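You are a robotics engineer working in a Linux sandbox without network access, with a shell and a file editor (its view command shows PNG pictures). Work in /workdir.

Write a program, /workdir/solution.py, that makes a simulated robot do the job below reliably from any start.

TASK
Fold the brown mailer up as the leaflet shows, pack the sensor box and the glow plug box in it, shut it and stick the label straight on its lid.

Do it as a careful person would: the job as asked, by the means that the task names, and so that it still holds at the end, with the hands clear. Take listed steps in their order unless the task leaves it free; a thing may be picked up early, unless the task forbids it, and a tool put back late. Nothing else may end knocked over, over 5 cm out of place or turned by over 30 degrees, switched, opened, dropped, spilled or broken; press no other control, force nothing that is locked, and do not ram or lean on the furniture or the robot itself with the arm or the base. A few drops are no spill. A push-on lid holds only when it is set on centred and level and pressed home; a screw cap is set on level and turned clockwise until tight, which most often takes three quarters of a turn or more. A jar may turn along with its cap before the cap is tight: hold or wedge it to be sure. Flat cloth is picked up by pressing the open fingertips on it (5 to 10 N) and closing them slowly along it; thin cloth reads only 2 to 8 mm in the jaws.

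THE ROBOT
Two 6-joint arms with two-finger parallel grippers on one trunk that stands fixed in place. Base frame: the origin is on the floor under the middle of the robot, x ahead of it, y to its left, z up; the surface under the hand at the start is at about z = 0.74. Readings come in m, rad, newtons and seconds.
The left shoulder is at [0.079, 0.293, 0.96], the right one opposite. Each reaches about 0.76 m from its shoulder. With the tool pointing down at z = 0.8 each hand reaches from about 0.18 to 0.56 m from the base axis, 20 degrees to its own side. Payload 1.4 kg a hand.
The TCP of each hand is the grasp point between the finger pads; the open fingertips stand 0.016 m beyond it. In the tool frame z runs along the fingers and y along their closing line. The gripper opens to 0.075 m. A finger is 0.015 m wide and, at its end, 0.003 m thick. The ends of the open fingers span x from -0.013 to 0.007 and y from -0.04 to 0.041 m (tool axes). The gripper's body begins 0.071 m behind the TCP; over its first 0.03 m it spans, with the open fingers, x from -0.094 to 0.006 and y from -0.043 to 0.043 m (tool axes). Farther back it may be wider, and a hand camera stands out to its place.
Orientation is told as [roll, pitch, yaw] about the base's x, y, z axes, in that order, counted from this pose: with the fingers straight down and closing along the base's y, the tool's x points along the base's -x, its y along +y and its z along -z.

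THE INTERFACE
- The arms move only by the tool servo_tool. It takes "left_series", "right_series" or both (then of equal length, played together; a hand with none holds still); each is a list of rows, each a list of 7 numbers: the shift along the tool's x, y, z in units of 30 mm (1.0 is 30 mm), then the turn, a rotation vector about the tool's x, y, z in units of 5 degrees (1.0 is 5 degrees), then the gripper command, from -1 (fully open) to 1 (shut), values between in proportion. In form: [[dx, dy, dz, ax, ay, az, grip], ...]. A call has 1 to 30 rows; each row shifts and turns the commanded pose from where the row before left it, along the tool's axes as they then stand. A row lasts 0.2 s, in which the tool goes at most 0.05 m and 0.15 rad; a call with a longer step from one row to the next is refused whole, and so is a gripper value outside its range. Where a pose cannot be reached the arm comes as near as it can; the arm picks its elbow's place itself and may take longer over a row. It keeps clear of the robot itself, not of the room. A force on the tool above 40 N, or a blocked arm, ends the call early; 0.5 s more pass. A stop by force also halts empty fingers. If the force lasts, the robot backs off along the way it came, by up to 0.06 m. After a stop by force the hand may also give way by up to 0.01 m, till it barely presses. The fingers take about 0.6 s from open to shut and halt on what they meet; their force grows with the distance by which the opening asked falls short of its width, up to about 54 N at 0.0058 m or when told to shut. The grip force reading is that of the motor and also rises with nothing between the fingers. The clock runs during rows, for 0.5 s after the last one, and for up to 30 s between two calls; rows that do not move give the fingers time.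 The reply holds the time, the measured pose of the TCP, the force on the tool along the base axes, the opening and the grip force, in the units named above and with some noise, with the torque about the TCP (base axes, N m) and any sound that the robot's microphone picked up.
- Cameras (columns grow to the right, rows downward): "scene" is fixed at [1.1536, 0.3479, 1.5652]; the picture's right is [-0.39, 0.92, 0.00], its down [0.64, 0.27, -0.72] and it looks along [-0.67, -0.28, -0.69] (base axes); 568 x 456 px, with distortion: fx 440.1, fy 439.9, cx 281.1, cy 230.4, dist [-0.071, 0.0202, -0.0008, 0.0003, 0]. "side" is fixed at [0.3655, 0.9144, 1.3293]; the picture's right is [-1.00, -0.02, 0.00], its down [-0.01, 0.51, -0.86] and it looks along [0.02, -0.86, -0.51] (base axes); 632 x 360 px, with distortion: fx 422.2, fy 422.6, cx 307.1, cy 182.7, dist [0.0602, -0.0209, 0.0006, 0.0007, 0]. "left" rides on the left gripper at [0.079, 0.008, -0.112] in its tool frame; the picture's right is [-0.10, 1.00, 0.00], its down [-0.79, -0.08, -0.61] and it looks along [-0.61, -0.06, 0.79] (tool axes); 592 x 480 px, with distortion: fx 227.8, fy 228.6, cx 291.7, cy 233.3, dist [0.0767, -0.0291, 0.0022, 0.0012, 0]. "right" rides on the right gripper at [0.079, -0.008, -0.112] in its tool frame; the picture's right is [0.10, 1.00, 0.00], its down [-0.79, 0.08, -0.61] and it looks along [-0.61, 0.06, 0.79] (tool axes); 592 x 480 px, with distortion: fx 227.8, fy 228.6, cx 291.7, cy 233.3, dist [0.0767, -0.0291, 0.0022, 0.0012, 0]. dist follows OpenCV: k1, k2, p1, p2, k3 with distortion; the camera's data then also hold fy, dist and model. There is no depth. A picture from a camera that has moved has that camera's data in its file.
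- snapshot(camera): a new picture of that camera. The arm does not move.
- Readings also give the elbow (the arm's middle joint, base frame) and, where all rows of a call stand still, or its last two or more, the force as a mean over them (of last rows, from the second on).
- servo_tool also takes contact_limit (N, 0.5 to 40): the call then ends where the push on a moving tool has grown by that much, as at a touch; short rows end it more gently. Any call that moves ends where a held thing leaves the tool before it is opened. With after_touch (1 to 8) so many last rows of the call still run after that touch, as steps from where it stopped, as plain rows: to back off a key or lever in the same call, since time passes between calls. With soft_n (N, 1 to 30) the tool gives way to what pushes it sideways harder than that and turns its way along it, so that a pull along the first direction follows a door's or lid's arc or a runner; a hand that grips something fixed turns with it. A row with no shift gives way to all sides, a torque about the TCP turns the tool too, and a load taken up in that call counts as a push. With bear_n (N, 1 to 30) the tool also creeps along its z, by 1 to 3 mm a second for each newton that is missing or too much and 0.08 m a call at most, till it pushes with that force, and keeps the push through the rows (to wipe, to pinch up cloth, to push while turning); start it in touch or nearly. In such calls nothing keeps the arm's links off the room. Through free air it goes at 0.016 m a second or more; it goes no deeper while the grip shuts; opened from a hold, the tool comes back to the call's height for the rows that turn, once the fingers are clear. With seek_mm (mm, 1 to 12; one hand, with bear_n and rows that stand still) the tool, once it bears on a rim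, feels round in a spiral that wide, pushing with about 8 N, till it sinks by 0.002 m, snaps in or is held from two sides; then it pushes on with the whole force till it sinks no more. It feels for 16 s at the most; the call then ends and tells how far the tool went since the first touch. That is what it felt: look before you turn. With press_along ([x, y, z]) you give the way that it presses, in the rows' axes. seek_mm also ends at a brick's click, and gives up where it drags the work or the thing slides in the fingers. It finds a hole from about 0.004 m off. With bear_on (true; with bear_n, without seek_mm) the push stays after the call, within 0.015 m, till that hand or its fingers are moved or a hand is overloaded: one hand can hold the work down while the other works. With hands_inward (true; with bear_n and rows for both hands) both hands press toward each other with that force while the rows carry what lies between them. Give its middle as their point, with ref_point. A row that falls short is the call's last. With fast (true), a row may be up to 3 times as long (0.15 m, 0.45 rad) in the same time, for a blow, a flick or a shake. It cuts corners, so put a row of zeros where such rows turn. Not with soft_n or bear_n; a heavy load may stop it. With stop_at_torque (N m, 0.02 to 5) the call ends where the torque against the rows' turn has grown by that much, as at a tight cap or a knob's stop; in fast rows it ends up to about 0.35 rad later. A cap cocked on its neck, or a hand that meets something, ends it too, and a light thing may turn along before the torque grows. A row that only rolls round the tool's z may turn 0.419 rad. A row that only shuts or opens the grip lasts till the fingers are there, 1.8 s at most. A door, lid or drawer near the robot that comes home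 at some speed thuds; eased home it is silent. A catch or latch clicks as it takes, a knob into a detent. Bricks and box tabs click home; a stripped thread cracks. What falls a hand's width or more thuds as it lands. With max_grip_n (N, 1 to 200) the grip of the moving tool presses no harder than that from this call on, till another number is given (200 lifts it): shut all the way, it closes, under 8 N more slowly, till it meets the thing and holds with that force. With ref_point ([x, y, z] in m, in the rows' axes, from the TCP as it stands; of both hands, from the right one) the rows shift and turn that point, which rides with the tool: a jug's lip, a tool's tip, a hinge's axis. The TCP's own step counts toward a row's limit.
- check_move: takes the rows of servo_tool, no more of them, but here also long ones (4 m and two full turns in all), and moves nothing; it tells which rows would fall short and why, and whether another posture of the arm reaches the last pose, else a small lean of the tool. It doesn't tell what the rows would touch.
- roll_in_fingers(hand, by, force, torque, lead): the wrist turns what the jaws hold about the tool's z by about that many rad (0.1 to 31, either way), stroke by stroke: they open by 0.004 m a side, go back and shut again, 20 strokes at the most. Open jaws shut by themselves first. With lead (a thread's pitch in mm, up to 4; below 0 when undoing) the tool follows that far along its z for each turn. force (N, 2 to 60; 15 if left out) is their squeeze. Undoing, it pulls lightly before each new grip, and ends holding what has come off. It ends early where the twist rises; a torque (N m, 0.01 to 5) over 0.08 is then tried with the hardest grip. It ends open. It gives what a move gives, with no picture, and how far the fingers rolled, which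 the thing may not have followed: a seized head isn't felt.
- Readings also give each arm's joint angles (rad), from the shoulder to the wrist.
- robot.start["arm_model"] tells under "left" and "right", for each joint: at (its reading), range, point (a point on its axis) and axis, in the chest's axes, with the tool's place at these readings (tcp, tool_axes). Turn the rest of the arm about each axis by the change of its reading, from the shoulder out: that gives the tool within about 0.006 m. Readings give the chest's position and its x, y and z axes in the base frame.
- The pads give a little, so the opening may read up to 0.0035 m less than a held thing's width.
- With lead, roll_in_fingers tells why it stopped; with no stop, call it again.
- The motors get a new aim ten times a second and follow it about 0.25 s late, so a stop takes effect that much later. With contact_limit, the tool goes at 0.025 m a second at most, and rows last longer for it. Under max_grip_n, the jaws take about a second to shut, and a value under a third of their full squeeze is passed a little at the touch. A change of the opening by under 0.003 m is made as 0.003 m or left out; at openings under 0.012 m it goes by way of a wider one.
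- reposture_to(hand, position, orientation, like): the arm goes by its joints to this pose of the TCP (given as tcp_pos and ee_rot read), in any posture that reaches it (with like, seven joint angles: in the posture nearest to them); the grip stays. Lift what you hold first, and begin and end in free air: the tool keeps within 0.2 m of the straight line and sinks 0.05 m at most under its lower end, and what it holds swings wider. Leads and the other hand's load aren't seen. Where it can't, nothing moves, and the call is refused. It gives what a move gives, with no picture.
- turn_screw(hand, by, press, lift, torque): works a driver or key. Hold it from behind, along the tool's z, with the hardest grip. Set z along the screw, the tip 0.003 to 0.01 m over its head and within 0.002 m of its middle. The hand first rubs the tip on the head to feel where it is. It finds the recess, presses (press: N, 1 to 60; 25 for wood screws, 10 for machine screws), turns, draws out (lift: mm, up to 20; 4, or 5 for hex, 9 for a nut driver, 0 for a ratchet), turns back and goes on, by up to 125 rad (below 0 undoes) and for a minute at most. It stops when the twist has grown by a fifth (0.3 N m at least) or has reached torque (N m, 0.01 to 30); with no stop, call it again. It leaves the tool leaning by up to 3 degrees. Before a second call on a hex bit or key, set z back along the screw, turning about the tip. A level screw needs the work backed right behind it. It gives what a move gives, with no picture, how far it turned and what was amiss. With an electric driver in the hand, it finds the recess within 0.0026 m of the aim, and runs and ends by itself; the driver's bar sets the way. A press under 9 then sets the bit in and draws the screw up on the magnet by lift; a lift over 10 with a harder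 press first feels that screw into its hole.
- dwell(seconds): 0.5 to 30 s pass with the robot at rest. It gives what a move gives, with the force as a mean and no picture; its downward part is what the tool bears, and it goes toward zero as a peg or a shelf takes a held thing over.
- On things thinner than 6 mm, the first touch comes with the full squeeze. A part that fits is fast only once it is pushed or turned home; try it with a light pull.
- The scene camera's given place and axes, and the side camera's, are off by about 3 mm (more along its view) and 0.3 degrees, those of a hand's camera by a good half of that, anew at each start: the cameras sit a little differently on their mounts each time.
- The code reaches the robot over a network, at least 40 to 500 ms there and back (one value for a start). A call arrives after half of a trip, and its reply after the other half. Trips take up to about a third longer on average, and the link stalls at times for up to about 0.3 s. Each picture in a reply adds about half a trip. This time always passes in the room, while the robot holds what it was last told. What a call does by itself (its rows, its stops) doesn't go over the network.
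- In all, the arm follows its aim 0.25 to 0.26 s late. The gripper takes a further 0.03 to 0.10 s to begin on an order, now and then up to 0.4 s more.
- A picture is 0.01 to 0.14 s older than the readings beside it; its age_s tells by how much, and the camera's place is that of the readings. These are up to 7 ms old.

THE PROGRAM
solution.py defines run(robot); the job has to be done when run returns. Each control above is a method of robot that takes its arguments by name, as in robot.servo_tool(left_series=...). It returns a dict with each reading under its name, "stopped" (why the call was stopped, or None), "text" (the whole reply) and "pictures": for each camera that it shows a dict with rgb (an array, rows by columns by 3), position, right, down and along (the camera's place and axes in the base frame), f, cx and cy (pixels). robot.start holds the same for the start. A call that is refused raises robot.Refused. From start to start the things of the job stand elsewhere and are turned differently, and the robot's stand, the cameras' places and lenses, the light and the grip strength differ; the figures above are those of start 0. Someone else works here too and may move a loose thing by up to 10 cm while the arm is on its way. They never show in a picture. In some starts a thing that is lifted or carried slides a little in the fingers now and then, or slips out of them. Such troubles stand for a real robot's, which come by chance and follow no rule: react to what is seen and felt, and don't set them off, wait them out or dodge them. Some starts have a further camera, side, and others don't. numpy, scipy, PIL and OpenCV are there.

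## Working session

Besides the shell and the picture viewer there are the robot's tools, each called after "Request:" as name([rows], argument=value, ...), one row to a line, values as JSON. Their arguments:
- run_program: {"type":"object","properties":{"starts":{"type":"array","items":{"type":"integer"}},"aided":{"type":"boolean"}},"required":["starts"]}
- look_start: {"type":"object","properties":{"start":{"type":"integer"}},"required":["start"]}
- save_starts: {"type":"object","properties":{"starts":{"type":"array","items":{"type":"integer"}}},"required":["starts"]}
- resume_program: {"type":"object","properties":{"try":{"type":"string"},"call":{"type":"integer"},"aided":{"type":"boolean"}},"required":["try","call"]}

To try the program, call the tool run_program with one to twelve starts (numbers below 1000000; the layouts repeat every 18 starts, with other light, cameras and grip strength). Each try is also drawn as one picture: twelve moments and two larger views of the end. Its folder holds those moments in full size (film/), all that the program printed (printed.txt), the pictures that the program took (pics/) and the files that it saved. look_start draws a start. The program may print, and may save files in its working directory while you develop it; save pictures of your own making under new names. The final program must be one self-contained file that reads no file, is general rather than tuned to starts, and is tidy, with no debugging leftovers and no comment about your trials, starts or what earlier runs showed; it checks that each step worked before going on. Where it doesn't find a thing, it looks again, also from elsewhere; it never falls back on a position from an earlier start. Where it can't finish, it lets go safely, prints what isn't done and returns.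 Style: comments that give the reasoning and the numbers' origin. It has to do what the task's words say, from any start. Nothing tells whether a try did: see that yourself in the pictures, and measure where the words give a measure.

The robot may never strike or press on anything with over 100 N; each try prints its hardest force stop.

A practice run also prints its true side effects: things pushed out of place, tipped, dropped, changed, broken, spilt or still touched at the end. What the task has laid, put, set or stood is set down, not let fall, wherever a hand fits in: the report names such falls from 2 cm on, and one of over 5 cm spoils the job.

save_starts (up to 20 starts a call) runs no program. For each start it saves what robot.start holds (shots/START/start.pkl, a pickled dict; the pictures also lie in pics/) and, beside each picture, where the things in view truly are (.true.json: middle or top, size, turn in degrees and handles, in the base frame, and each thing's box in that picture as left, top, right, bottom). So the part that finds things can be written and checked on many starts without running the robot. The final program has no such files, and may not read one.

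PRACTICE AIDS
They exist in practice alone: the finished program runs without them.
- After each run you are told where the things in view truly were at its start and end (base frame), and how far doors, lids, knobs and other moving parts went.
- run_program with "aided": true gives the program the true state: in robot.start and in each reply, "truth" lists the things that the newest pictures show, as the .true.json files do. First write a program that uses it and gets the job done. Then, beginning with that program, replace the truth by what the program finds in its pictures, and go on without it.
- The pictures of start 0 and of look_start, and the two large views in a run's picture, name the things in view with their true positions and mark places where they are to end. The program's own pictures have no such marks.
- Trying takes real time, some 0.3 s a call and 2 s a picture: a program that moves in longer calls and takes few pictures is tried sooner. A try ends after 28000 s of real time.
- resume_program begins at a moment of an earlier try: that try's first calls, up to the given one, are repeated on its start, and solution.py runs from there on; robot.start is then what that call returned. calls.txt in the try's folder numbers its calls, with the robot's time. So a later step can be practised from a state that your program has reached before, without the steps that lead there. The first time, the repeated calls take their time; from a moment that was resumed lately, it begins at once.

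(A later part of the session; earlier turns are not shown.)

```bash
cd /workdir && ls && wc -l src/*.py dev/*.py && cat src/60_job.py
```

```text
dev
pics
runs
shots
solution.py
src
start0
tmp
    85 src/10_base.py
   101 src/20_kin.py
    58 src/25_shape.py
    90 src/30_mailer.py
   308 src/40_vision.py
   257 src/50_rig.py
   288 src/60_job.py
    57 dev/base0.py
   180 dev/bench.py
    11 dev/build.py
    23 dev/e1.py
    27 dev/e2.py
    17 dev/e3.py
    32 dev/e4.py
    26 dev/e5.py
    19 dev/e6.py
     7 dev/e7.py
    56 dev/fit0.py
   104 dev/harness.py
    36 dev/kin.py
    25 dev/lib.py
    10 dev/mont.py
    38 dev/off.py
    49 dev/reach.py
    60 dev/search.py
    15 dev/show.py
    15 dev/vis0.py
    14 dev/x8.py
  2008 total


# ------------------------------------------------------------------ folding
# All paths are written in mm for the mailer's right side and mirrored for its left.

TABLE_TOP = block(np.eye(4), [-1, -1, 0], [2, 1, TABLE])
HOLD_N, DRAG_N = 25.0, 12.0


def at(side, point, camera, lean=0, toward=0, width=0.0):
    """An aim in the mailer's frame; camera and toward are headings in degrees from its x."""
    flip = np.array([SIDE[side], 1, 1])
    return Aim(tool(flip * point / 1000, flip * heading(rad(camera)), lean, flip * heading(rad(toward))), width / 1000)


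def on_panel(name, point, **angles):
    """Where a point of the flat blank (mm) lies in the mailer's frame, with creases at these angles."""
    point = np.array(point, float)
    while name != "floor":
        parent, hinge, axis, _ = PANELS[name]
        point = apply(about(hinge * 1000, axis * rad(angles.get(name.split()[-1], 0))), point)
        name = parent
    return point


def backed(aim, distance):
    """The aim drawn back along the fingers."""
    return aim.moved(-distance * aim.at[:3, 2])


# Where a flat flap is taken by its edge: middle of its crease, way out, length, camera's heading, lean toward it.
EDGES = {"front": ((40, -WALL_Y), -Y, FRONT_END - WALL_Y, 0, 0),
         "tuck": ((35, TUCK_Y), Y, TUCK_END - TUCK_Y, 0, 0),
         "inner": ((INNER_X, -3), X, END_X - INNER_X, -90, 26)}


def stroke_aim(side, flap, tilt, width=75.0):
    """Open jaws astride a flat flap, tilted about the fingertip that stands behind its crease."""
    crease, out, length, camera, lean = EDGES[flap]
    pivot = np.r_[crease, CARD * 1000] - out * 0.65 * (75 - length)
    flip = np.array([SIDE[side], 1, 1])
    upright = at(side, pivot + out * width / 2 + 7 * np.sin(rad(lean)) * Z, camera, lean, camera).at
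    return Aim(about(flip * pivot / 1000, rad(tilt) * np.cross(flip * out, Z)) @ upright, width / 1000), flip * pivot / 1000


def front_aim(side, angle, r, off=2.5):
    return at(side, on_panel("front", (30, -WALL_Y - r, -off), front=angle), 185, np.interp(angle, [20, 120, 165], [48, 66, 60]), -82)


def back_aim(side, angle, lid, x, y, off=3, camera=-44, lean=49, toward=48):
    return at(side, on_panel("tuck", (x, y, -off), back=angle, lid=lid, tuck=8 * (y > TUCK_Y)), camera, lean, toward)


def ear_aim(side, wall, angle, lean, off=4):
    way = {"front": [(-90, 50, 0)] * 4, "back": [(-80, 55, 0), (-90, 55, -5), (-110, 55, -27), (-135, 58, -28)]}[wall]
    point = on_panel(f"right {wall} ear", (128, 82 if wall == "back" else -82, -off), ear=angle, **{wall: lean})
    return at(side, point, *(np.interp(angle, [0, 45, 90, 140], column) for column in np.transpose(way)))


def roll_aim(side, x, z, lean, width, back=20, y=-10):
    """Jaws across a side wall, with the inner fingertip at x, z."""
    aim = at(side, (x, y, z), -90, np.hypot(lean, back), deg(np.arctan2(-back, lean)), width)
    across = aim.at[:3, 1]
    return aim.moved(across * np.sign(across[0]) * SIDE[side] * width / 2000)


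class Job(Rig):
    def __init__(self, robot):
        super().__init__(robot)
        self.things = {}

    def trace(self, *a, **k):
        pass

    def placed(self, aims):
        return [aim.within(self.tracker.frame) for aim in aims]

    def obstacles(self):
        return panel_blocks(self.tracker["mailer"]) + list(self.things.values()) + [TABLE_TOP]

    def go(self, hand, aim):
        self.reach(hand, aim.within(self.tracker.frame))

    def reach(self, hand, aim):
        """Travels to an aim in the base frame; an idle other hand makes way if it has to."""
        try:
            self.travel(hand, aim, self.obstacles())
        except Blocked:
            if self.arms[OTHER[hand]].push.any():
                raise
            self.park(OTHER[hand])
            self.travel(hand, aim, self.obstacles())

    def park(self, hand):
        self.travel(hand, Aim(tool([0.30, -0.33 * SIDE[hand], 0.95], -X)), self.obstacles())

    def arrive(self, hand, aim):
        """Moves there and takes out what friction leaves; returns the force that this takes."""
        self.move(hand, self.placed([aim]))
        self.drive(hand, [], limit=4, tolerance=0.0015, tries=2)
        return self.arms[hand].push[:3]

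    def hold(self, hand, aim, force=HOLD_N, way=0.06 * Z):
        """Pins the mailer down with the fingertips."""
        self.go(hand, aim.moved(way))
        trim = self.arrive(hand, aim.moved(0.008 * Z)) * [1, 1, 0]
        self.press(hand, aim, trim, force)

    def press(self, hand, aim, trim, force):
        """Down by position first: force alone would bend the soft wrist and slide the tips."""
        down, = self.placed([aim])
        self.move(hand, [down.moved(-0.006 * Z).pushing(trim), down.pushing(-force * Z)], 0.06)

    def let_go(self, hand, *way):
        here = Aim(self.goal(hand))
        self.move(hand, [here, here.moved(0.01 * Z)] + [here.moved(self.tracker.frame[:3, :3] @ step) for step in way], 0.12)

    def ease(self, hand, aims, slack):
        """Goes back with a springy flap: the force is gone by the aim numbered slack."""
        force = self.arms[hand].push[:3]
        self.move(hand, [aim.pushing(force * max(0, 1 - (i + 1) / slack)) for i, aim in enumerate(aims)], 0.12)

    def drag(self, place):
        """Slides the mailer to x, y, yaw under a fingertip of each hand."""
        state = self.tracker["mailer"].copy()
        change = np.r_[place[:2] - state[:2], wrap(place[2] - state[2])]
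        frames = np.array([pose([*p[:2], TABLE], turn(Z * p[2])) for p in state[:3] + np.linspace(0, 1, 7)[:, None] * change])
        poses = panel_poses(state)
        flat = [name for name in NAMES if poses[name][2, 2] > 0.999]
        standing = panel_blocks(state, [name for name in NAMES if name not in flat])
        spots = [np.r_[np.mean([PANELS[name][3].min(0), PANELS[name][3].max(0)], 0) + [dx, 0], CARD]
                 for name in flat if "top" not in name for dx in ((0,) if " " in name else (-0.055, 0, 0.055))]
        options = {hand: [] for hand in HANDS}
        for hand in HANDS:
            chain = self.chains[hand]
            for spot in spots:
                point = apply(frames[3], spot)
                home = (chain.point[0] - point) * [1, 1, 0]
                for camera, lean, toward in [(camera, *way) for camera in (0, 60, -60)
                                             for way in ((0, home), (25, home), (25, -SIDE[hand] * Y))]:
                    path = frames @ inverse(frames[3]) @ tool(point, turn(Z * rad(camera)) @ home, lean, toward)
                    q = chain.angles(path)
                    if chain.margin(q).min() > 0.15:
                        balls = arm_balls(chain, q, 0)
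                        room = min(clearance(balls, [BEAM, *self.things.values()]).min(), clearance((balls[0][0], balls[1]), standing))
                        options[hand].append((min(chain.margin(q).min() / 0.4, room / 0.025), path, balls))
        best = (0.4, None)
        for left in options["left"]:
            for right in options["right"]:
                score = min(left[0], right[0], gap(left[1][0], right[1][0])[0] / 0.15)
                if score > best[0]:
                    score = min(score, apart(left[2], right[2]).min() / 0.05)
                    best = max(best, (score, (left[1], right[1])), key=lambda option: option[0])
        if best[1] is None:
            raise Failed("the hands cannot slide the mailer where it is needed")
        paths = dict(zip(HANDS, best[1]))
        for hand in HANDS:
            self.reach(hand, Aim(shifted(paths[hand][0], 0.04 * Z), 0))
        self.move_both({hand: [Aim(shifted(path[0], 0.008 * Z)), Aim(path[0], force=-DRAG_N * Z)] for hand, path in paths.items()}, 0.08)
        # The table's friction, about 0.4 of the push, is made up for ahead of time.
        self.move_both({hand: [Aim(B, force=DRAG_N * (0.4 * unit((B - A)[:3, 3]) - Z)) for A, B in zip(path, path[1:])]
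                        for hand, path in paths.items()}, 0.08)
        for _ in range(3):
            if max(np.linalg.norm(self.behind(hand)[:2]) for hand in HANDS) > 0.008:
                self.move_both({hand: [Aim(path[-1], force=self.arms[hand].push[:3] + 0.7 * self.correction(hand, np.array([X, Y])))]
                                for hand, path in paths.items()})
        self.trace("dragged")
        ends = {hand: Aim(pose(self.tip(hand)[:3, 3], self.goal(hand)[:3, :3])) for hand in HANDS}
        self.move_both({hand: [end.pushing(-DRAG_N * Z), end, end.moved(0.05 * Z)] for hand, end in ends.items()}, 0.1)
        self.tracker.expect_place(place, 0.015, rad(6))

    def bring(self, place):
        for _ in range(6):
            now = self.tracker["mailer"][:3]
            change = np.r_[place[:2] - now[:2], wrap(place[2] - now[2])]
            if np.linalg.norm(change[:2]) < 0.012 and abs(change[2]) < rad(4):
                return
            self.drag(now + change / max(1, abs(change[2]) / rad(65)))
            self.look()

    def stroke(self, hand, flap, tilt=40):
        """Lifts a flat flap's edge off the table."""
        def pressing(angle, width, newtons):
            aim, pivot = stroke_aim(hand, flap, angle, width)
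            force = -newtons * (Z + np.array([SIDE[hand], 1, 1]) * EDGES[flap][1] * (0.04 + angle / 400))
            return Aim(aim.at, aim.width, force, np.cross(pivot - aim.at[:3, 3], force))

        flat, _ = stroke_aim(hand, flap, -2)
        self.go(hand, flat.moved(0.04 * Z))
        trim = self.arrive(hand, flat.moved(0.008 * Z)) * [1, 1, 0]
        self.press(hand, flat, trim, 20)
        self.trace("down", 90)
        self.grip(hand, 0.058, max_grip_n=9)
        width = 1000 * self.width(hand)
        self.trace("gripped")
        aims = [pressing(a, width, 25) for a in np.linspace(-2, tilt, 8)]
        for aim in aims:
            aim.width = None
        self.move(hand, self.placed(aims[1:]), 0.06)
        self.trace("stroked", 90)
        self.move(hand, self.placed([pressing(tilt, 75, 10)]), max_grip_n=200)
        self.move(hand, self.placed([stroke_aim(hand, flap, a)[0].moved(z * Z) for a, z in ((tilt, 0.008), (tilt / 2, 0.04))]), 0.1)
        self.trace("free", 90)

    def raise_back(self, side):
        self.hold(OTHER[side], at(side, (0, -32, 2.8), -15, 51, -110))
        first = back_aim(side, 0, 0, 80, 290, 3)
        self.go(side, first.moved(0.05 * Z))
        self.arrive(side, first)
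        self.trace("at corner", 120)
        for part in ([(0, 0, 65, 274, 3)], [(4, 3, 64, 272), (10, 8, 66, 262)], [(18, 12, 68, 212)], [(30, 14, 68, 210), (45, 17, 68, 203)], [(55, 16, 66, 180, 3, -55, 52, 56), (70, 12, 64, 152, 3, -70, 52, 65)],
                     [(90, 3, 60, 126, 3, -75, 46, 68)], [(115, 0, 50, 112, 3, -70, 38, 70)], [(140, 0, 45, 108, 3, -60, 32, 70)],
                     [(155, 0, 45, 105, 3, -60, 30, 70)], [(170, 0, 45, 103, 3, -60, 28, 70)]):
            self.drive(side, self.placed([back_aim(side, *p) for p in part]), tries=0 if part[0][0] < 168 else 3)
            self.trace("back", 120)
        out = [back_aim(side, a, 0, 50, 108, 3, -70, lean, 70) for a, lean in ((140, 32), (115, 38), (90, 46), (70, 52))]
        self.ease(side, self.placed(out + [backed(out[-1], 0.04)]), 3)
        self.let_go(OTHER[side], mm(0, -40, 40))
        self.trace("free", 120)

    def raise_front(self, side):
        self.park(side)
        self.hold(OTHER[side], at(side, (0, 22, 2.8), 180, 8, -175), way=mm(0, -35, 30))
        wall = self.tracker.angle("front")
        first = front_aim(side, 0, 80).moved(0.005 * Z)
        self.go(side, first.moved(0.05 * Z))
        self.arrive(side, first)
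        self.trace("at edge", 80)
        for part in ([(wall - 6, 60)], [(25, 56), (45, 52)], [(70, 50), (90, 50)], [(115, 50), (140, 48)], [(168, 44)]):
            self.drive(side, self.placed([front_aim(side, *p) for p in part]), tries=0 if part[-1][0] < 160 else 3)
            self.trace("front", 80)
        self.ease(side, self.placed([front_aim(side, a, 46) for a in (140, 115, 90, 70)] + [backed(front_aim(side, 70, 46), 0.03)]), 3)
        self.let_go(OTHER[side], mm(0, -25, 30), mm(0, -50, 85))
        self.trace("free", 80)

    def carry(self, place, hand="left"):
        """Takes the mailer by its front wall and sets it down at x, y, yaw."""
        wall = self.tracker.angle("front")
        grasp = at(hand, on_panel("front", (45, -FRONT_END + 20, 1.4), front=wall), 0, 90 - wall, -90, 30)
        self.park(OTHER[hand])
        self.go(hand, backed(grasp, 0.05))
        self.arrive(hand, backed(grasp, 0.025))
        self.arrive(hand, grasp)
        self.grip(hand, 0)
        self.trace("gripped", 60)
        grasp = Aim(grasp.at)
        state = self.tracker["mailer"][:3].copy()
        change = np.r_[place[:2] - state[:2], wrap(place[2] - state[2])]
        frames = [pose([*p[:2], TABLE], turn(Z * p[2])) for p in state + np.linspace(0, 1, 7)[:, None] * change]
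        self.move(hand, [grasp.moved(0.012 * Z).within(frame) for frame in frames], 0.06)
        self.trace("carried", 60)
        self.tracker.expect_place(place, 0.004, rad(2))
        self.arrive(hand, grasp)
        self.grip(hand, 0.03)
        self.move(hand, self.placed([backed(grasp, 0.05)]))

    def hold_floor(self, side):
        self.hold(OTHER[side], at(side, *self.HOLDER), way=mm(0, -6, 50))

    HOLDER = ((-10, 0, 2.8), 180, 40, 180)

    def fold_ear(self, side, wall):
        lean = self.tracker.angle(wall)
        first = ear_aim(side, wall, 0, lean, 18)
        self.go(side, backed(first, 0.05))
        self.arrive(side, first)
        self.trace("at ear", 100)
        for part in ((0, 25, 50), (75, 100), (120, 140)):
            self.drive(side, self.placed([ear_aim(side, wall, a, lean + 8 * np.cos(rad(a)) * (a > 0)) for a in part]),
                       limit=8, tries=2 * (part[-1] == 140))
            self.trace("ear", 100)
        out = [ear_aim(side, wall, a, lean) for a in (115, 90, 65)]
        self.ease(side, self.placed(out + [backed(out[-1], 0.04)]), 3)
        self.trace("free", 100)

    def roll_wall(self, side):
        first = roll_aim(side, 245, 5, 50, 0, 10)
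        self.go(side, first.moved(0.04 * Z))
        self.arrive(side, first)
        for part in ([(210, 5, 50, 0, 10), (182, 22, 50, 0, 10)], [(160, 55, 48, 0, 10), (130, 85, 45, 10, 10)], [(100, 95, 45, 50, 10), (75, 98, 45, 60, 12)],
                     [(52, 90, 40, 62, 14)], [(46, 70, 25, 58, 18)], [(52, 52, 12, 52, 18)], [(60, 38, 6, 40, 18)], [(76, 30, 0, 22, 18)]):
            self.drive(side, self.placed([roll_aim(side, *p) for p in part]), tries=0)
            self.trace("roll", 0)
        self.grip(side, 0)
        self.trace("pinch", 0)
        here = Aim(self.goal(side), 0.035)
        self.move(side, [here, backed(here, 0.06)])
        self.trace("free", 0)
```

```bash
cd /workdir && cat src/10_base.py src/20_kin.py src/25_shape.py src/30_mailer.py
```

```text
import cv2
import numpy as np
from scipy.ndimage import map_coordinates
from scipy.spatial.transform import Rotation

HANDS = ("left", "right")
OTHER = {"left": "right", "right": "left"}
TABLE = 0.740                      # height of the table top, from the robot's description
X, Y, Z = np.eye(3)
DOWN = np.diag([-1.0, 1.0, -1.0])  # tool axes at roll = pitch = yaw = 0
rad, deg = np.radians, np.degrees


class Failed(Exception):
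    """A step could not be done; the text says which."""


class Blocked(Failed):
    """No free way was found for an arm."""


# ------------------------------------------------------------------ geometry

def unit(v):
    v = np.asarray(v, float)
    return v / np.maximum(np.linalg.norm(v, axis=-1, keepdims=True), 1e-12)


def turn(w):
    """Rotation matrix of a rotation vector."""
    return cv2.Rodrigues(np.asarray(w, float))[0]


def turn_of(R):
    """Rotation vector of a rotation matrix."""
    return Rotation.from_matrix(R).as_rotvec()


def pose(p=(0, 0, 0), R=None):
    T = np.eye(4)
    T[:3, 3] = p
    if R is not None:
        T[:3, :3] = R
    return T


def about(point, w):
    """The rigid motion that turns by the rotation vector w about a point."""
    R = turn(w)
    return pose(point - R @ point, R)


def inverse(T):
    return pose(-T[:3, :3].T @ T[:3, 3], T[:3, :3].T)


def apply(T, P):
    return np.asarray(P, float) @ T[:3, :3].T + T[:3, 3]


def shifted(T, d):
    return pose(T[:3, 3] + d, T[:3, :3])


def between(A, B, t):
    """The pose a share t of the way from A to B."""
    R = A[:3, :3] @ turn(t * turn_of(A[:3, :3].T @ B[:3, :3]))
    return pose(A[:3, 3] + t * (B[:3, 3] - A[:3, 3]), R)


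def gap(A, B):
    """Distance and angle between two poses."""
    return np.linalg.norm(A[:3, 3] - B[:3, 3]), np.linalg.norm(turn_of(A[:3, :3].T @ B[:3, :3]))


def heading(a):
    return np.array([np.cos(a), np.sin(a), 0.0])


def wrap(a, period=2 * np.pi):
    return (a + period / 2) % period - period / 2


def mm(*v):
    return np.array(v, float) / 1000


# ------------------------------------------------------------------ kinematics

JOINTS = [0, 1, 3, 4, 5, 6]        # the third of the seven listed joints is fixed
TIP = pose([0, 0, 0.016])          # fingertips in the tool frame; all hand poses below are of this point
LINK_KG = np.array([0, 1.2, 0.8, 0.4, 0.35, 0.8])   # rough masses, only to give the sag its shape

# What separates an arm's readings from where it truly is, with the spread expected of each term:
# joint zero errors, tilt and shift of the arm's foot, sag of joints 2 to 5 per N m of gravity
# load, and the seat of the hand camera (turn, shift).
ARM_SPREAD = np.r_[[0.012, 0.025, 0.03, 0.045, 0.03, 0.03], [0.02, 0.02, 0.001], [0.005] * 3,
                   [0.001, 0.003, 0.015, 0.015], [0.004] * 3, [0.0018] * 3]
NO_ERROR = np.zeros(len(ARM_SPREAD))


class Chain:
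    """One arm as a chain of six turning joints, from robot.start["arm_model"].

    Joint angles and poses may come in stacks, so that many can be judged at once.
    """

    def __init__(self, model, chest):
        self.at = np.array(model["at"])[JOINTS]
        self.range = np.array(model["range"])[JOINTS]
        self.point = np.array(model["point"])[JOINTS] + chest
        self.axis = unit(np.array(model["axis"])[JOINTS])
        self.skew = np.cross(np.eye(3), self.axis[:, None])
        axes = Rotation.from_matrix(np.array(model["tool_axes"]).T).as_matrix()
        self.tool = pose(np.array(model["tcp"]) + chest, axes) @ TIP
        self.rest_load = self.load(self.at)
        # With the upper arm upright and all else level and ahead, the links' lengths can be read off.
        T, points, _ = self.links(rad([0, 0, 90, 0, 90, 0]))
        self.mirror = np.array([1, np.sign(self.axis[0, 2]), 1])
        self.shoulder, self.upper, self.fore = points[1] - points[0], points[2] - points[1], points[3] - points[2]
        self.wrist = points[4, 0] - points[3, 0]
        self.hub = apply(inverse(T), points[3] + self.wrist * X)     # where the last two axes cross

    def links(self, q):
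        """Fingertip pose, and a point and the direction of each joint's axis."""
        a = (q - self.at)[..., None, None]
        steps = np.zeros(q.shape + (4, 4))
        steps[..., :3, :3] = np.eye(3) + np.sin(a) * self.skew + (1 - np.cos(a)) * (self.skew @ self.skew)
        steps[..., :3, 3] = self.point - (steps[..., :3, :3] @ self.point[..., None])[..., 0]
        steps[..., 3, 3] = 1
        for i in range(1, 6):
            steps[..., i, :, :] = steps[..., i - 1, :, :] @ steps[..., i, :, :]
        R = steps[..., :3, :3]
        points = (R @ self.point[..., None])[..., 0] + steps[..., :3, 3]
        return steps[..., 5, :, :] @ self.tool, points, (R @ self.axis[..., None])[..., 0]

    def load(self, q):
        """Gravity's torque on each joint."""
        T, points, axes = self.links(q)
        centres = np.vstack([points[1:], apply(T, [-0.044, 0, -0.135])])
        moment = np.cumsum((LINK_KG[:, None] * centres)[::-1], 0)[::-1]
        lever = moment - np.cumsum(LINK_KG[::-1])[::-1, None] * points
        return 9.8 * (axes[:, 1] * lever[:, 0] - axes[:, 0] * lever[:, 1])

    def offsets(self, q, error):
        sag = np.r_[0, error[12:16], 0] * (self.load(q) - self.rest_load)
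        return error[:6] + sag

    def foot(self, error):
        return shifted(about(self.point[0], error[6:9]), error[9:12])

    def tip(self, q, error=None):
        """Fingertip pose at joint readings q: as read, or the true one if the errors are given."""
        if error is None:
            return self.links(q)[0]
        return self.foot(error) @ self.links(q + self.offsets(q, error))[0]

    def jacobian(self, q):
        T, points, axes = self.links(q)
        return np.vstack([np.cross(axes, T[:3, 3] - points).T, axes.T])

    def angles(self, T):
        """The joint angles of a faultless arm for a fingertip pose; NaN beyond its length."""
        hub = (T[..., :3, :3] @ self.hub + T[..., :3, 3] - self.point[0]) * self.mirror
        x, z = T[..., :3, 0] * self.mirror, T[..., :3, 2] * self.mirror
        out = unit(hub * [1, 1, 0])
        pitch = wrap(np.arctan2(-z[..., 2], (z * out).sum(-1)) - np.pi / 2) + np.pi / 2
        r = (hub * out).sum(-1) - self.shoulder[0] - self.wrist * np.cos(pitch)
        h = hub[..., 2] - self.shoulder[2] + self.wrist * np.sin(pitch)
        a, b, c = np.linalg.norm(self.upper), np.linalg.norm(self.fore), np.hypot(r, h)
        cosine = (a * a + c * c - b * b) / (2 * a * c)
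        lift = np.arctan2(r, h) - np.arccos(np.where(np.abs(cosine) < 0.995, cosine, np.nan))
        fore = np.arctan2(a * np.cos(lift) - h, r - a * np.sin(lift)) + np.arctan2(self.fore[2], self.fore[0])
        x0 = -out * np.sin(pitch)[..., None] - Z * np.cos(pitch)[..., None]
        return np.stack([np.arctan2(hub[..., 1], hub[..., 0]), lift, fore - lift + np.pi / 2, pitch - fore,
                         np.arccos((z * np.cross(Z, out)).sum(-1)),
                         np.arctan2((np.cross(x0, x) * z).sum(-1), (x0 * x).sum(-1))], -1)

    def solve(self, T, error):
        """The joint readings at which the fingertips truly have this pose."""
        q = self.angles(inverse(self.foot(error)) @ T)
        return q - self.offsets(q - error[:6], error)

    def margin(self, q):
        """Radians left to the nearest joint end; negative for what cannot be reached."""
        return np.nan_to_num(np.minimum(q - self.range[:, 0], self.range[:, 1] - q).min(-1), nan=-1.0)


# ------------------------------------------------------------------ the robot's shape

def _hand_balls():
    """Balls (x, y, z, radius in mm, from the fingertips) that fill a hand with its fingers shut.

    The outline was measured in pictures that one hand took of the other.
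    """
    balls = [(2, 0, -5, 5), (-1, 0, -17, 9), (-1, 0, -33, 12), (-20, 0, -33, 10), (-38, 0, -50, 11)]
    balls += [(x, y, -55, 13) for x in (-1, -20) for y in (-7, 7)]                       # fingers
    balls += [(x, y, -83, 17) for x in (-80, -55, -28, -3) for y in (-31, -10, 10, 31)]  # slide plate
    balls += [(x, y, -66, 10) for x in (-86, -65) for y in (-14, 14)] + [(-82, 0, -110, 17)]
    balls += [(-44, 0, z, 31) for z in (-120, -145, -170)]                               # wrist
    balls += [(x, 0, -137, 7) for x in (0, 20, 40, 60)] + [(86, 0, -136, 19)]            # camera on its stalk
    return np.array(balls, float) / 1000


HAND_BALLS = _hand_balls()
FINGER_BALLS = 9


def block(frame, low, high):
    """An obstacle: a box between two corners in a frame."""
    return inverse(frame), np.array(low, float), np.array(high, float)


BEAM = block(np.eye(4), [-0.08, -0.435, 0.807], [0.163, 0.435, 0.857])     # the trunk's cross beam


def arm_balls(chain, q, width):
    """Centres and radii of balls that fill an arm from the elbow on, at true joint angles q."""
    T, points, axes = chain.links(q)
    fingers, spread = HAND_BALLS[:FINGER_BALLS], np.array([0, width / 2, 0, 0])
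    hand = np.vstack([fingers + spread, fingers - spread, HAND_BALLS[FINGER_BALLS:]])
    hub = T[..., :3, :3] @ chain.hub + T[..., :3, 3]
    elbow, wrist, out = points[..., 2, :], points[..., 3, :], unit(points[..., 4, :] - hub)
    arm = [elbow + t * (wrist - elbow) for t in np.linspace(0, 1, 9)]
    arm += [hub + out * d for d in (0, 0.03, 0.055)] + [(hub + wrist) / 2]
    centres = hand[:, :3] @ np.swapaxes(T[..., :3, :3], -1, -2) + T[..., None, :3, 3]
    return np.concatenate([centres, np.stack(arm, -2)], -2), np.r_[hand[:, 3], [0.034] * len(arm)]


def apart(a, b):
    """The gap between two sets of balls."""
    distance = np.linalg.norm(a[0][..., :, None, :] - b[0][..., None, :, :], axis=-1)
    return (distance - a[1][:, None] - b[1]).min((-1, -2))


def clearance(balls, blocks):
    """The gap between a set of balls and the nearest of some obstacles."""
    least = np.ones(balls[0].shape[:-2])
    for back, low, high in blocks:
        centres = apply(back, balls[0])
        outside = np.maximum(low - centres, centres - high)
        distance = np.linalg.norm(np.maximum(outside, 0), axis=-1) + np.minimum(outside.max(-1), 0)
        least = np.minimum(least, (distance - balls[1]).min(-1))
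    return least


# ------------------------------------------------------------------ the mailer's shape
# Measured on rectified pictures of the flat blank, in mm. The mailer's frame has its origin under
# the middle of the floor panel, x along the front wall to the right and y toward the lid.

CARD = 0.0028                      # thickness
SIDE_X, TOP_X, INNER_X, END_X = 93.4, 160.2, 167.1, 231.5   # creases and end of a side wall
EAR_X, EAR_END, WING_X = 90.0, 139.5, 82.0
WALL_Y, LID_Y, TUCK_Y, TUCK_END, FRONT_END = 54.0, 121.0, 225.2, 286.0, 120.3


def _panels():
    """name: (parent, point on the crease, crease axis, outline)."""
    def whole(half):
        return half + [(-x, y) for x, y in half[::-1]]

    corner = [(57 + 20 * np.cos(a), 265.8 + 20 * np.sin(a)) for a in rad([0, 22, 45, 68, 90])]
    ear = [(EAR_X, 58), (EAR_END, 59), (EAR_END, 102), (116, 117), (EAR_X, 118)]
    panels = {
        "floor": (None, (0, 0), X, whole([(SIDE_X, -WALL_Y), (SIDE_X, WALL_Y)])),
        "front": ("floor", (0, -WALL_Y), -X,
                  whole([(0.1, -109.5), (8, -112.5), (11, -FRONT_END), (EAR_X, -FRONT_END), (EAR_X, -WALL_Y)])),
        "back": ("floor", (0, WALL_Y), X, whole([(EAR_X, WALL_Y), (EAR_X, LID_Y)])),
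        "lid": ("back", (0, LID_Y), X, whole([(WING_X, LID_Y), (WING_X, TUCK_Y)])),
        "tuck": ("lid", (0, TUCK_Y), X, whole([(77, TUCK_Y)] + corner)),
    }
    sided = {
        "front ear": ("front", EAR_X, [(x, -y) for x, y in ear]),
        "back ear": ("back", EAR_X, ear),
        "wing": ("lid", WING_X, [(WING_X, 123.5), (95, 125.5), (105, 131), (120, 143.6), (EAR_END, 167.5),
                                 (EAR_END, 198), (WING_X, 219.3)]),
        "outer": ("floor", SIDE_X, [(SIDE_X, -55.2), (TOP_X, -55.2), (TOP_X, 55.2), (SIDE_X, 55.2)]),
        "top": ("outer", TOP_X, [(TOP_X, -51.5), (INNER_X, -51.3), (INNER_X, 51.3), (TOP_X, 51.5)]),
        "inner": ("top", INNER_X, [(INNER_X, -51.3), (END_X, -48), (END_X, 48), (INNER_X, 51.3)]),
    }
    for side, s in (("left", -1), ("right", 1)):
        for name, (parent, x, outline) in sided.items():
            parent = parent if parent in panels else f"{side} {parent}"
            panels[f"{side} {name}"] = (parent, (s * x, 0), -s * Y, [(s * a, b) for a, b in outline])
    return {name: (parent, mm(*point, CARD * 500), axis, np.array(outline) / 1000)
            for name, (parent, point, axis, outline) in panels.items()}


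PANELS = _panels()
NAMES = list(PANELS)
CREASES = NAMES[1:]
SIDE = {"left": -1, "right": 1}    # sign of x in the mailer's frame


def _rim(step=0.006):
    """Points along every panel's outline: panel number, place and outward normal, all unfolded."""
    owner, place, normal = [], [], []
    for k, name in enumerate(NAMES):
        outline = PANELS[name][3]
        way = np.sign(cv2.contourArea(outline.astype(np.float32), oriented=True))
        for a, b in zip(outline, np.roll(outline, -1, 0)):
            n = int(round(np.linalg.norm(b - a) / step))
            for t in (np.arange(n) + 0.5) / max(n, 1):
                owner.append(k)
                place.append([*(a + t * (b - a)), CARD / 2])
                normal.append(way * unit([b[1] - a[1], a[0] - b[0], 0]))
    return np.array(owner), np.array(place), np.array(normal)


RIM_OWNER, RIM_PLACE, RIM_NORMAL = _rim()


def panel_poses(state):
    """Where each panel's unfolded coordinates lie. state: x, y, yaw, then the creases' angles."""
    poses = {"floor": pose([state[0], state[1], TABLE], turn(Z * state[2]))}
    for name, angle in zip(CREASES, state[3:]):
        parent, point, axis, _ = PANELS[name]
        poses[name] = poses[parent] @ about(point, axis * angle)
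    return poses


def panel_blocks(state, names=NAMES):
    poses = panel_poses(state)
    return [block(poses[name], [*PANELS[name][3].min(0), 0], [*PANELS[name][3].max(0), CARD]) for name in names]


def fine_outline(name, step=0.02):
    """A panel's outline with enough points to bend with a lens's distortion."""
    outline = PANELS[name][3]
    return np.vstack([np.linspace(a, b, int(np.linalg.norm(b - a) / step) + 1, endpoint=False)
                      for a, b in zip(outline, np.roll(outline, -1, 0))])


OUTLINES = {name: fine_outline(name) for name in NAMES}
```

```bash
cd /workdir && cat src/50_rig.py
```

```text
# ------------------------------------------------------------------ moving the arms

FULL_OPENING = 0.075
ROWS_PER_CALL, ROW_TIME = 30, 0.2
# Ways round things, shortest first: how far the hand rises, draws back toward its shoulder and steps aside.
DETOURS = sorted(((rise, back, aside) for rise in (0, 0.04, 0.1, 0.18, 0.25) for back in (0, 0.05, 0.11)
                  for aside in (0, 0.06, 0.14)), key=lambda way: np.dot(way, [1, 1.2, 1.4]))
# Friction keeps each joint this far behind its aim (rad), so the aim is led by as much.
LAG = np.array([0.003, 0.012, 0.010, 0.006, 0.006, 0.006])
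# N m per rad between a joint and its aim, from pressing on the table and reading the force.
STIFFNESS = np.array([80.0, 80.0, 80.0, 10.0, 10.0, 10.0])
# Rad per N m between a motor and its link: pressed on the table, the tips read 3 to 8 mm too low.
FLEX = np.array([0.0005, 0.0007, 0.0005, 0.008, 0.010, 0.010])


def tool(point, to_camera, lean=0.0, toward=None):
    """A fingertip pose. Upright, the fingers point down and the camera stands out along to_camera;
    from there the wrist is leant by `lean` degrees toward the level direction `toward`."""
    x = unit([to_camera[0], to_camera[1], 0])
    R = np.array([x, np.cross(-Z, x), -Z]).T
    if lean:
        R = turn(rad(lean) * np.cross(Z, unit(x if toward is None else toward))) @ R
    return pose(point, R)


class Aim:
    """A waypoint: the fingertips' pose, the opening (None keeps it), and the force and torque
    that they are to put on the work there."""

    def __init__(self, at, width=None, force=(0, 0, 0), torque=(0, 0, 0)):
        self.at, self.width, self.push = at, width, np.r_[force, torque].astype(float)

    def within(self, frame):
        R = frame[:3, :3]
        return Aim(frame @ self.at, self.width, R @ self.push[:3], R @ self.push[3:])

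    def moved(self, d):
        return Aim(shifted(self.at, d), self.width)

    def pushing(self, force):
        return Aim(self.at, self.width, force)


class Arm:
    """What is known of one arm's command; the rows of servo_tool are steps from the last one."""

    def __init__(self, chain, joints):
        self.chain, self.width = chain, FULL_OPENING
        self.restart(joints)

    def restart(self, joints):
        self.q = joints.copy()              # where the joints are meant to be
        self.push = np.zeros(6)
        self.lead = np.zeros(6)             # against friction
        self.late = False
        self.aim = self.chain.tip(joints)   # the pose that the robot has been given

    @property
    def knot(self):
        return np.r_[self.q, self.push, self.width]

    def wound(self, knot):
        """The joint aims that make the soft joints deliver a knot's force."""
        return knot[:6] + self.chain.jacobian(knot[:6]).T @ knot[6:12] * (1 / STIFFNESS + FLEX)

    def bend(self):
        """How much farther the motors have turned than the links, under the present force."""
        return self.chain.jacobian(self.q).T @ self.push * FLEX

    def row(self, knot):
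        """The row that leads to a knot of a path: six joint positions, force, torque and opening."""
        self.lead = np.clip(self.lead + 2 * (knot[:6] - self.q), -LAG, LAG)
        self.q, self.push, self.width = knot[:6], knot[6:12], knot[12]
        aim = self.chain.tip(np.clip(self.wound(knot) + self.lead, *(self.chain.range + [0.004, -0.004]).T))
        # A row may not be longer than 0.05 m and 0.15 rad; what is left over goes into the next.
        length = max(np.divide(gap(self.aim @ inverse(TIP), aim @ inverse(TIP)), [0.045, 0.14]))
        self.late = length > 1
        aim = between(self.aim, aim, 1 / length) if self.late else aim
        step = TIP @ inverse(self.aim) @ aim @ inverse(TIP)
        self.aim = aim
        grip = np.clip(1 - 2 * self.width / FULL_OPENING, -1, 1)
        return [*(step[:3, 3] / 0.03).tolist(), *(deg(turn_of(step[:3, :3])) / 5).tolist(), float(grip)]


class Rig:
    """The robot, moved in true base-frame poses of the fingertips."""

    def __init__(self, robot):
        self.robot, self.reading = robot, robot.start
        chest = np.array(self.reading["chest position"])
        self.chains = {hand: Chain(self.reading["arm_model"][hand], chest) for hand in HANDS}
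        self.arms = {hand: Arm(self.chains[hand], self.joints(hand)) for hand in HANDS}
        self.tracker = Tracker(self.chains)
        self.fixed_cameras = [c for c in ("scene", "side") if c in robot.start["pictures"]]

    def joints(self, hand):
        return np.array(self.reading[hand + "_joint angles"])[JOINTS]

    def width(self, hand):
        return self.reading[hand + "_gripper_width"]

    def force(self, hand):
        return np.array(self.reading[hand + "_contact_force"])

    def tip(self, hand):
        """Where the fingertips are."""
        return self.chains[hand].tip(self.joints(hand) - self.arms[hand].bend(), self.tracker[hand])

    def goal(self, hand):
        """Where they were last sent."""
        return self.chains[hand].tip(self.arms[hand].q, self.tracker[hand])

    def behind(self, hand):
        return (self.goal(hand) - self.tip(hand))[:3, 3]

    def view(self, camera, picture=None):
        picture = picture or self.robot.snapshot(camera=camera)["pictures"][camera]
        view = View(camera, picture, {hand: self.joints(hand) for hand in HANDS})
        self.tracker.place(view)
        return view

    def plan(self, hand, aims, speed):
        """Knots, a row apart, along straight lines through the aims."""
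        arm, error = self.arms[hand], self.tracker[hand]
        knot, last, path = arm.knot, self.goal(hand), []
        for aim in aims:
            start, end = knot[6:], np.r_[aim.push, knot[12] if aim.width is None else aim.width]
            change = end - start
            distance, angle = gap(last, aim.at)
            distance = max(distance, np.linalg.norm(change[:3]) / 700)   # the arm gives about 700 N/m
            angle += 0.02 * np.linalg.norm(change[:3])                   # and the wrist up to 0.02 rad/N
            rows = max(distance / (speed * ROW_TIME), angle / min(0.11, speed * ROW_TIME * 8), abs(change[6]) / 0.025)
            rows = max(1, int(np.ceil(rows - 1e-6)))
            for i in range(1, rows + 1):
                q = arm.chain.solve(between(last, aim.at, i / rows), error)
                if arm.chain.margin(q) < 0:
                    raise Failed(f"the {hand} hand cannot reach where it has to go")
                knot = np.r_[q, start + change * i / rows]
                path.append(knot)
            last = aim.at
        return path

    def balls(self, hand, q=None, width=None):
        """Balls that fill an arm where it is meant to be, or at other joint readings."""
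        arm, error = self.arms[hand], self.tracker[hand]
        q = (arm.q if q is None else q) + arm.chain.offsets(arm.q, error)
        centres, radii = arm_balls(arm.chain, q, arm.width if width is None else width)
        return apply(arm.chain.foot(error), centres), radii

    def check_room(self, paths):
        balls = {hand: self.balls(hand, paths[hand][:, :6], paths[hand][:, 12].max()) if hand in paths
                 else self.balls(hand) for hand in HANDS}
        # The robot itself judges the poses that it is given, which lie up to 9 cm beyond a pressing hand.
        given = [arm_balls(self.chains[hand], np.array([self.arms[hand].wound(knot) for knot in path]), path[:, 12].max())
                 for hand, path in paths.items()]
        if apart(*balls.values()).min() < 0.006 or min(clearance(b, [BEAM]).min() for b in [*balls.values(), *given]) < 0.002:
            raise Failed("the arm would touch the robot")

    def play(self, paths, **options):
        """Runs joint paths of one or both arms together; the shorter one is stretched."""
        count = max(len(path) for path in paths.values())
        for hand, path in paths.items():
            knots = np.vstack([self.arms[hand].knot, path])
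            at = np.linspace(0, len(path), count + 1)[1:]
            paths[hand] = np.array([np.interp(at, np.arange(len(knots)), column) for column in knots.T]).T
        self.check_room(paths)
        rows = {hand: [self.arms[hand].row(knot) for knot in path] for hand, path in paths.items()}
        while any(self.arms[hand].late for hand in paths):
            count += 1
            for hand, path in paths.items():
                rows[hand].append(self.arms[hand].row(path[-1]))
        for first in range(0, count, ROWS_PER_CALL):
            series = {hand + "_series": rows[hand][first:first + ROWS_PER_CALL] for hand in paths}
            self.reading = self.robot.servo_tool(**series, **options)
            short = [hand for hand in paths if any(key.startswith(hand + " hand out of reach") for key in self.reading)]
            if self.reading["stopped"] or short:
                # The robot has dropped the old command and goes on from where the arm stands.
                holds = {hand: [self.arms[hand].knot] for hand in HANDS if hand not in paths and self.arms[hand].push.any()}
                for hand in HANDS if self.reading["stopped"] else paths:
                    self.arms[hand].restart(self.joints(hand))
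                if holds and self.reading["stopped"]:
                    self.play({hand: path * 3 for hand, path in holds.items()})
                return False
        return True

    def move(self, hand, aims, speed=0.15, **options):
        return self.move_both({hand: aims}, speed, **options)

    def move_both(self, ways, speed=0.15, **options):
        return self.play({hand: self.plan(hand, aims, speed) for hand, aims in ways.items()}, **options)

    def grip(self, hand, width, **options):
        self.play({hand: [np.r_[self.arms[hand].knot[:12], width]]}, **options)

    def correction(self, hand, axes):
        """The change of force, along the given axes, that would bring the fingertips to their goal."""
        J = self.chains[hand].jacobian(self.arms[hand].q)[:3]
        give = axes @ (J * (1 / STIFFNESS + FLEX)) @ J.T @ axes.T
        return np.linalg.solve(give, axes @ self.behind(hand)) @ axes

    def drive(self, hand, aims, step=0.014, axes=(X, Y, Z), limit=16.0, tolerance=0.003, tries=3, **options):
        """Follows a path against a load; tells whether the hand got to its end. The arm gives
        3 to 7 mm a newton, so after each short step the force is raised by what it fell behind."""
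        arm, axes = self.arms[hand], np.array(axes)
        stops, last, width = [], self.goal(hand), arm.width
        for aim in aims:
            n = max(1, int(np.ceil(np.dot(gap(last, aim.at), [1, 0.05]) / step - 0.3)))
            new = width if aim.width is None else aim.width
            stops += [Aim(between(last, aim.at, t), width + t * (new - width)) for t in np.arange(1, n + 1) / n]
            last, width = aim.at, new
        for i, stop in enumerate(stops + (stops[-1:] or [Aim(last)]) * tries):
            if i >= len(stops) and np.linalg.norm(axes @ self.behind(hand)) < tolerance:
                return True
            force = arm.push[:3] + 0.9 * self.correction(hand, axes)
            if not self.move(hand, [stop.pushing(force * min(1, limit / (np.linalg.norm(force) + 1e-9)))], 0.1, **options):
                return False
        return np.linalg.norm(axes @ self.behind(hand)) < 2 * tolerance

    def travel(self, hand, aim, obstacles, room=0.015):
        """Goes through free air, joint by joint, by the first of some detours that keeps clear."""
        arm, chain, error = self.arms[hand], self.chains[hand], self.tracker[hand]
        width = arm.width if aim.width is None else aim.width
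        ends = self.goal(hand), aim.at
        last = chain.solve(aim.at, error)
        if chain.margin(last) < 0:
            raise Failed(f"the {hand} hand cannot reach where it has to go")
        other, best = self.balls(OTHER[hand]), (-room, None)
        for rise, back, aside in DETOURS:
            level = max(T[2, 3] for T in ends) + rise
            stops = [chain.solve(shifted(T, Z * (level - T[2, 3]) - SIDE[hand] * aside * Y
                                         + back * unit((chain.point[0] - T[:3, 3]) * [1, 1, 0])), error)
                     for T in ends if rise or back or aside]
            stops = [arm.q] + [np.clip(q, *(chain.range + [0.05, -0.05]).T) for q in stops if not np.isnan(q).any()] + [last]
            q = np.vstack([np.linspace(a, b, self._rows(chain, a, b) + 1)[1:] for a, b in zip(stops, stops[1:])])
            balls = self.balls(hand, np.vstack([arm.q, q]), max(width, arm.width))
            to_robot = np.minimum(clearance(balls, [BEAM]), apart(balls, other) - 0.012)
            if to_robot[1:].min() < 0.003:
                continue
            # Near its ends a way may be as tight as the ends themselves are.
            gaps = np.minimum(clearance(balls, obstacles), to_robot)
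            slack = 0.002 * np.arange(len(gaps)) - 0.004
            allowed = np.minimum(room, np.minimum(gaps[0] + slack, gaps[-1] + slack[::-1]))
            best = max(best, ((gaps - allowed).min(), q), key=lambda pair: pair[0])
            if best[0] >= 0:
                break
        q = best[1]
        if q is None:
            raise Blocked(f"the {hand} hand finds no free way")
        return self.play({hand: np.c_[q, np.zeros((len(q), 6)), np.linspace(arm.width, width, len(q) + 1)[1:]]})

    @staticmethod
    def _rows(chain, a, b):
        """Rows for a move between two joint positions, at 0.2 m and 0.6 rad a second at most."""
        poses = chain.tip(np.linspace(a, b, 7))
        return 1 + int(6 * max(max(np.divide(gap(A, B), [0.04, 0.12])) for A, B in zip(poses, poses[1:])))
```

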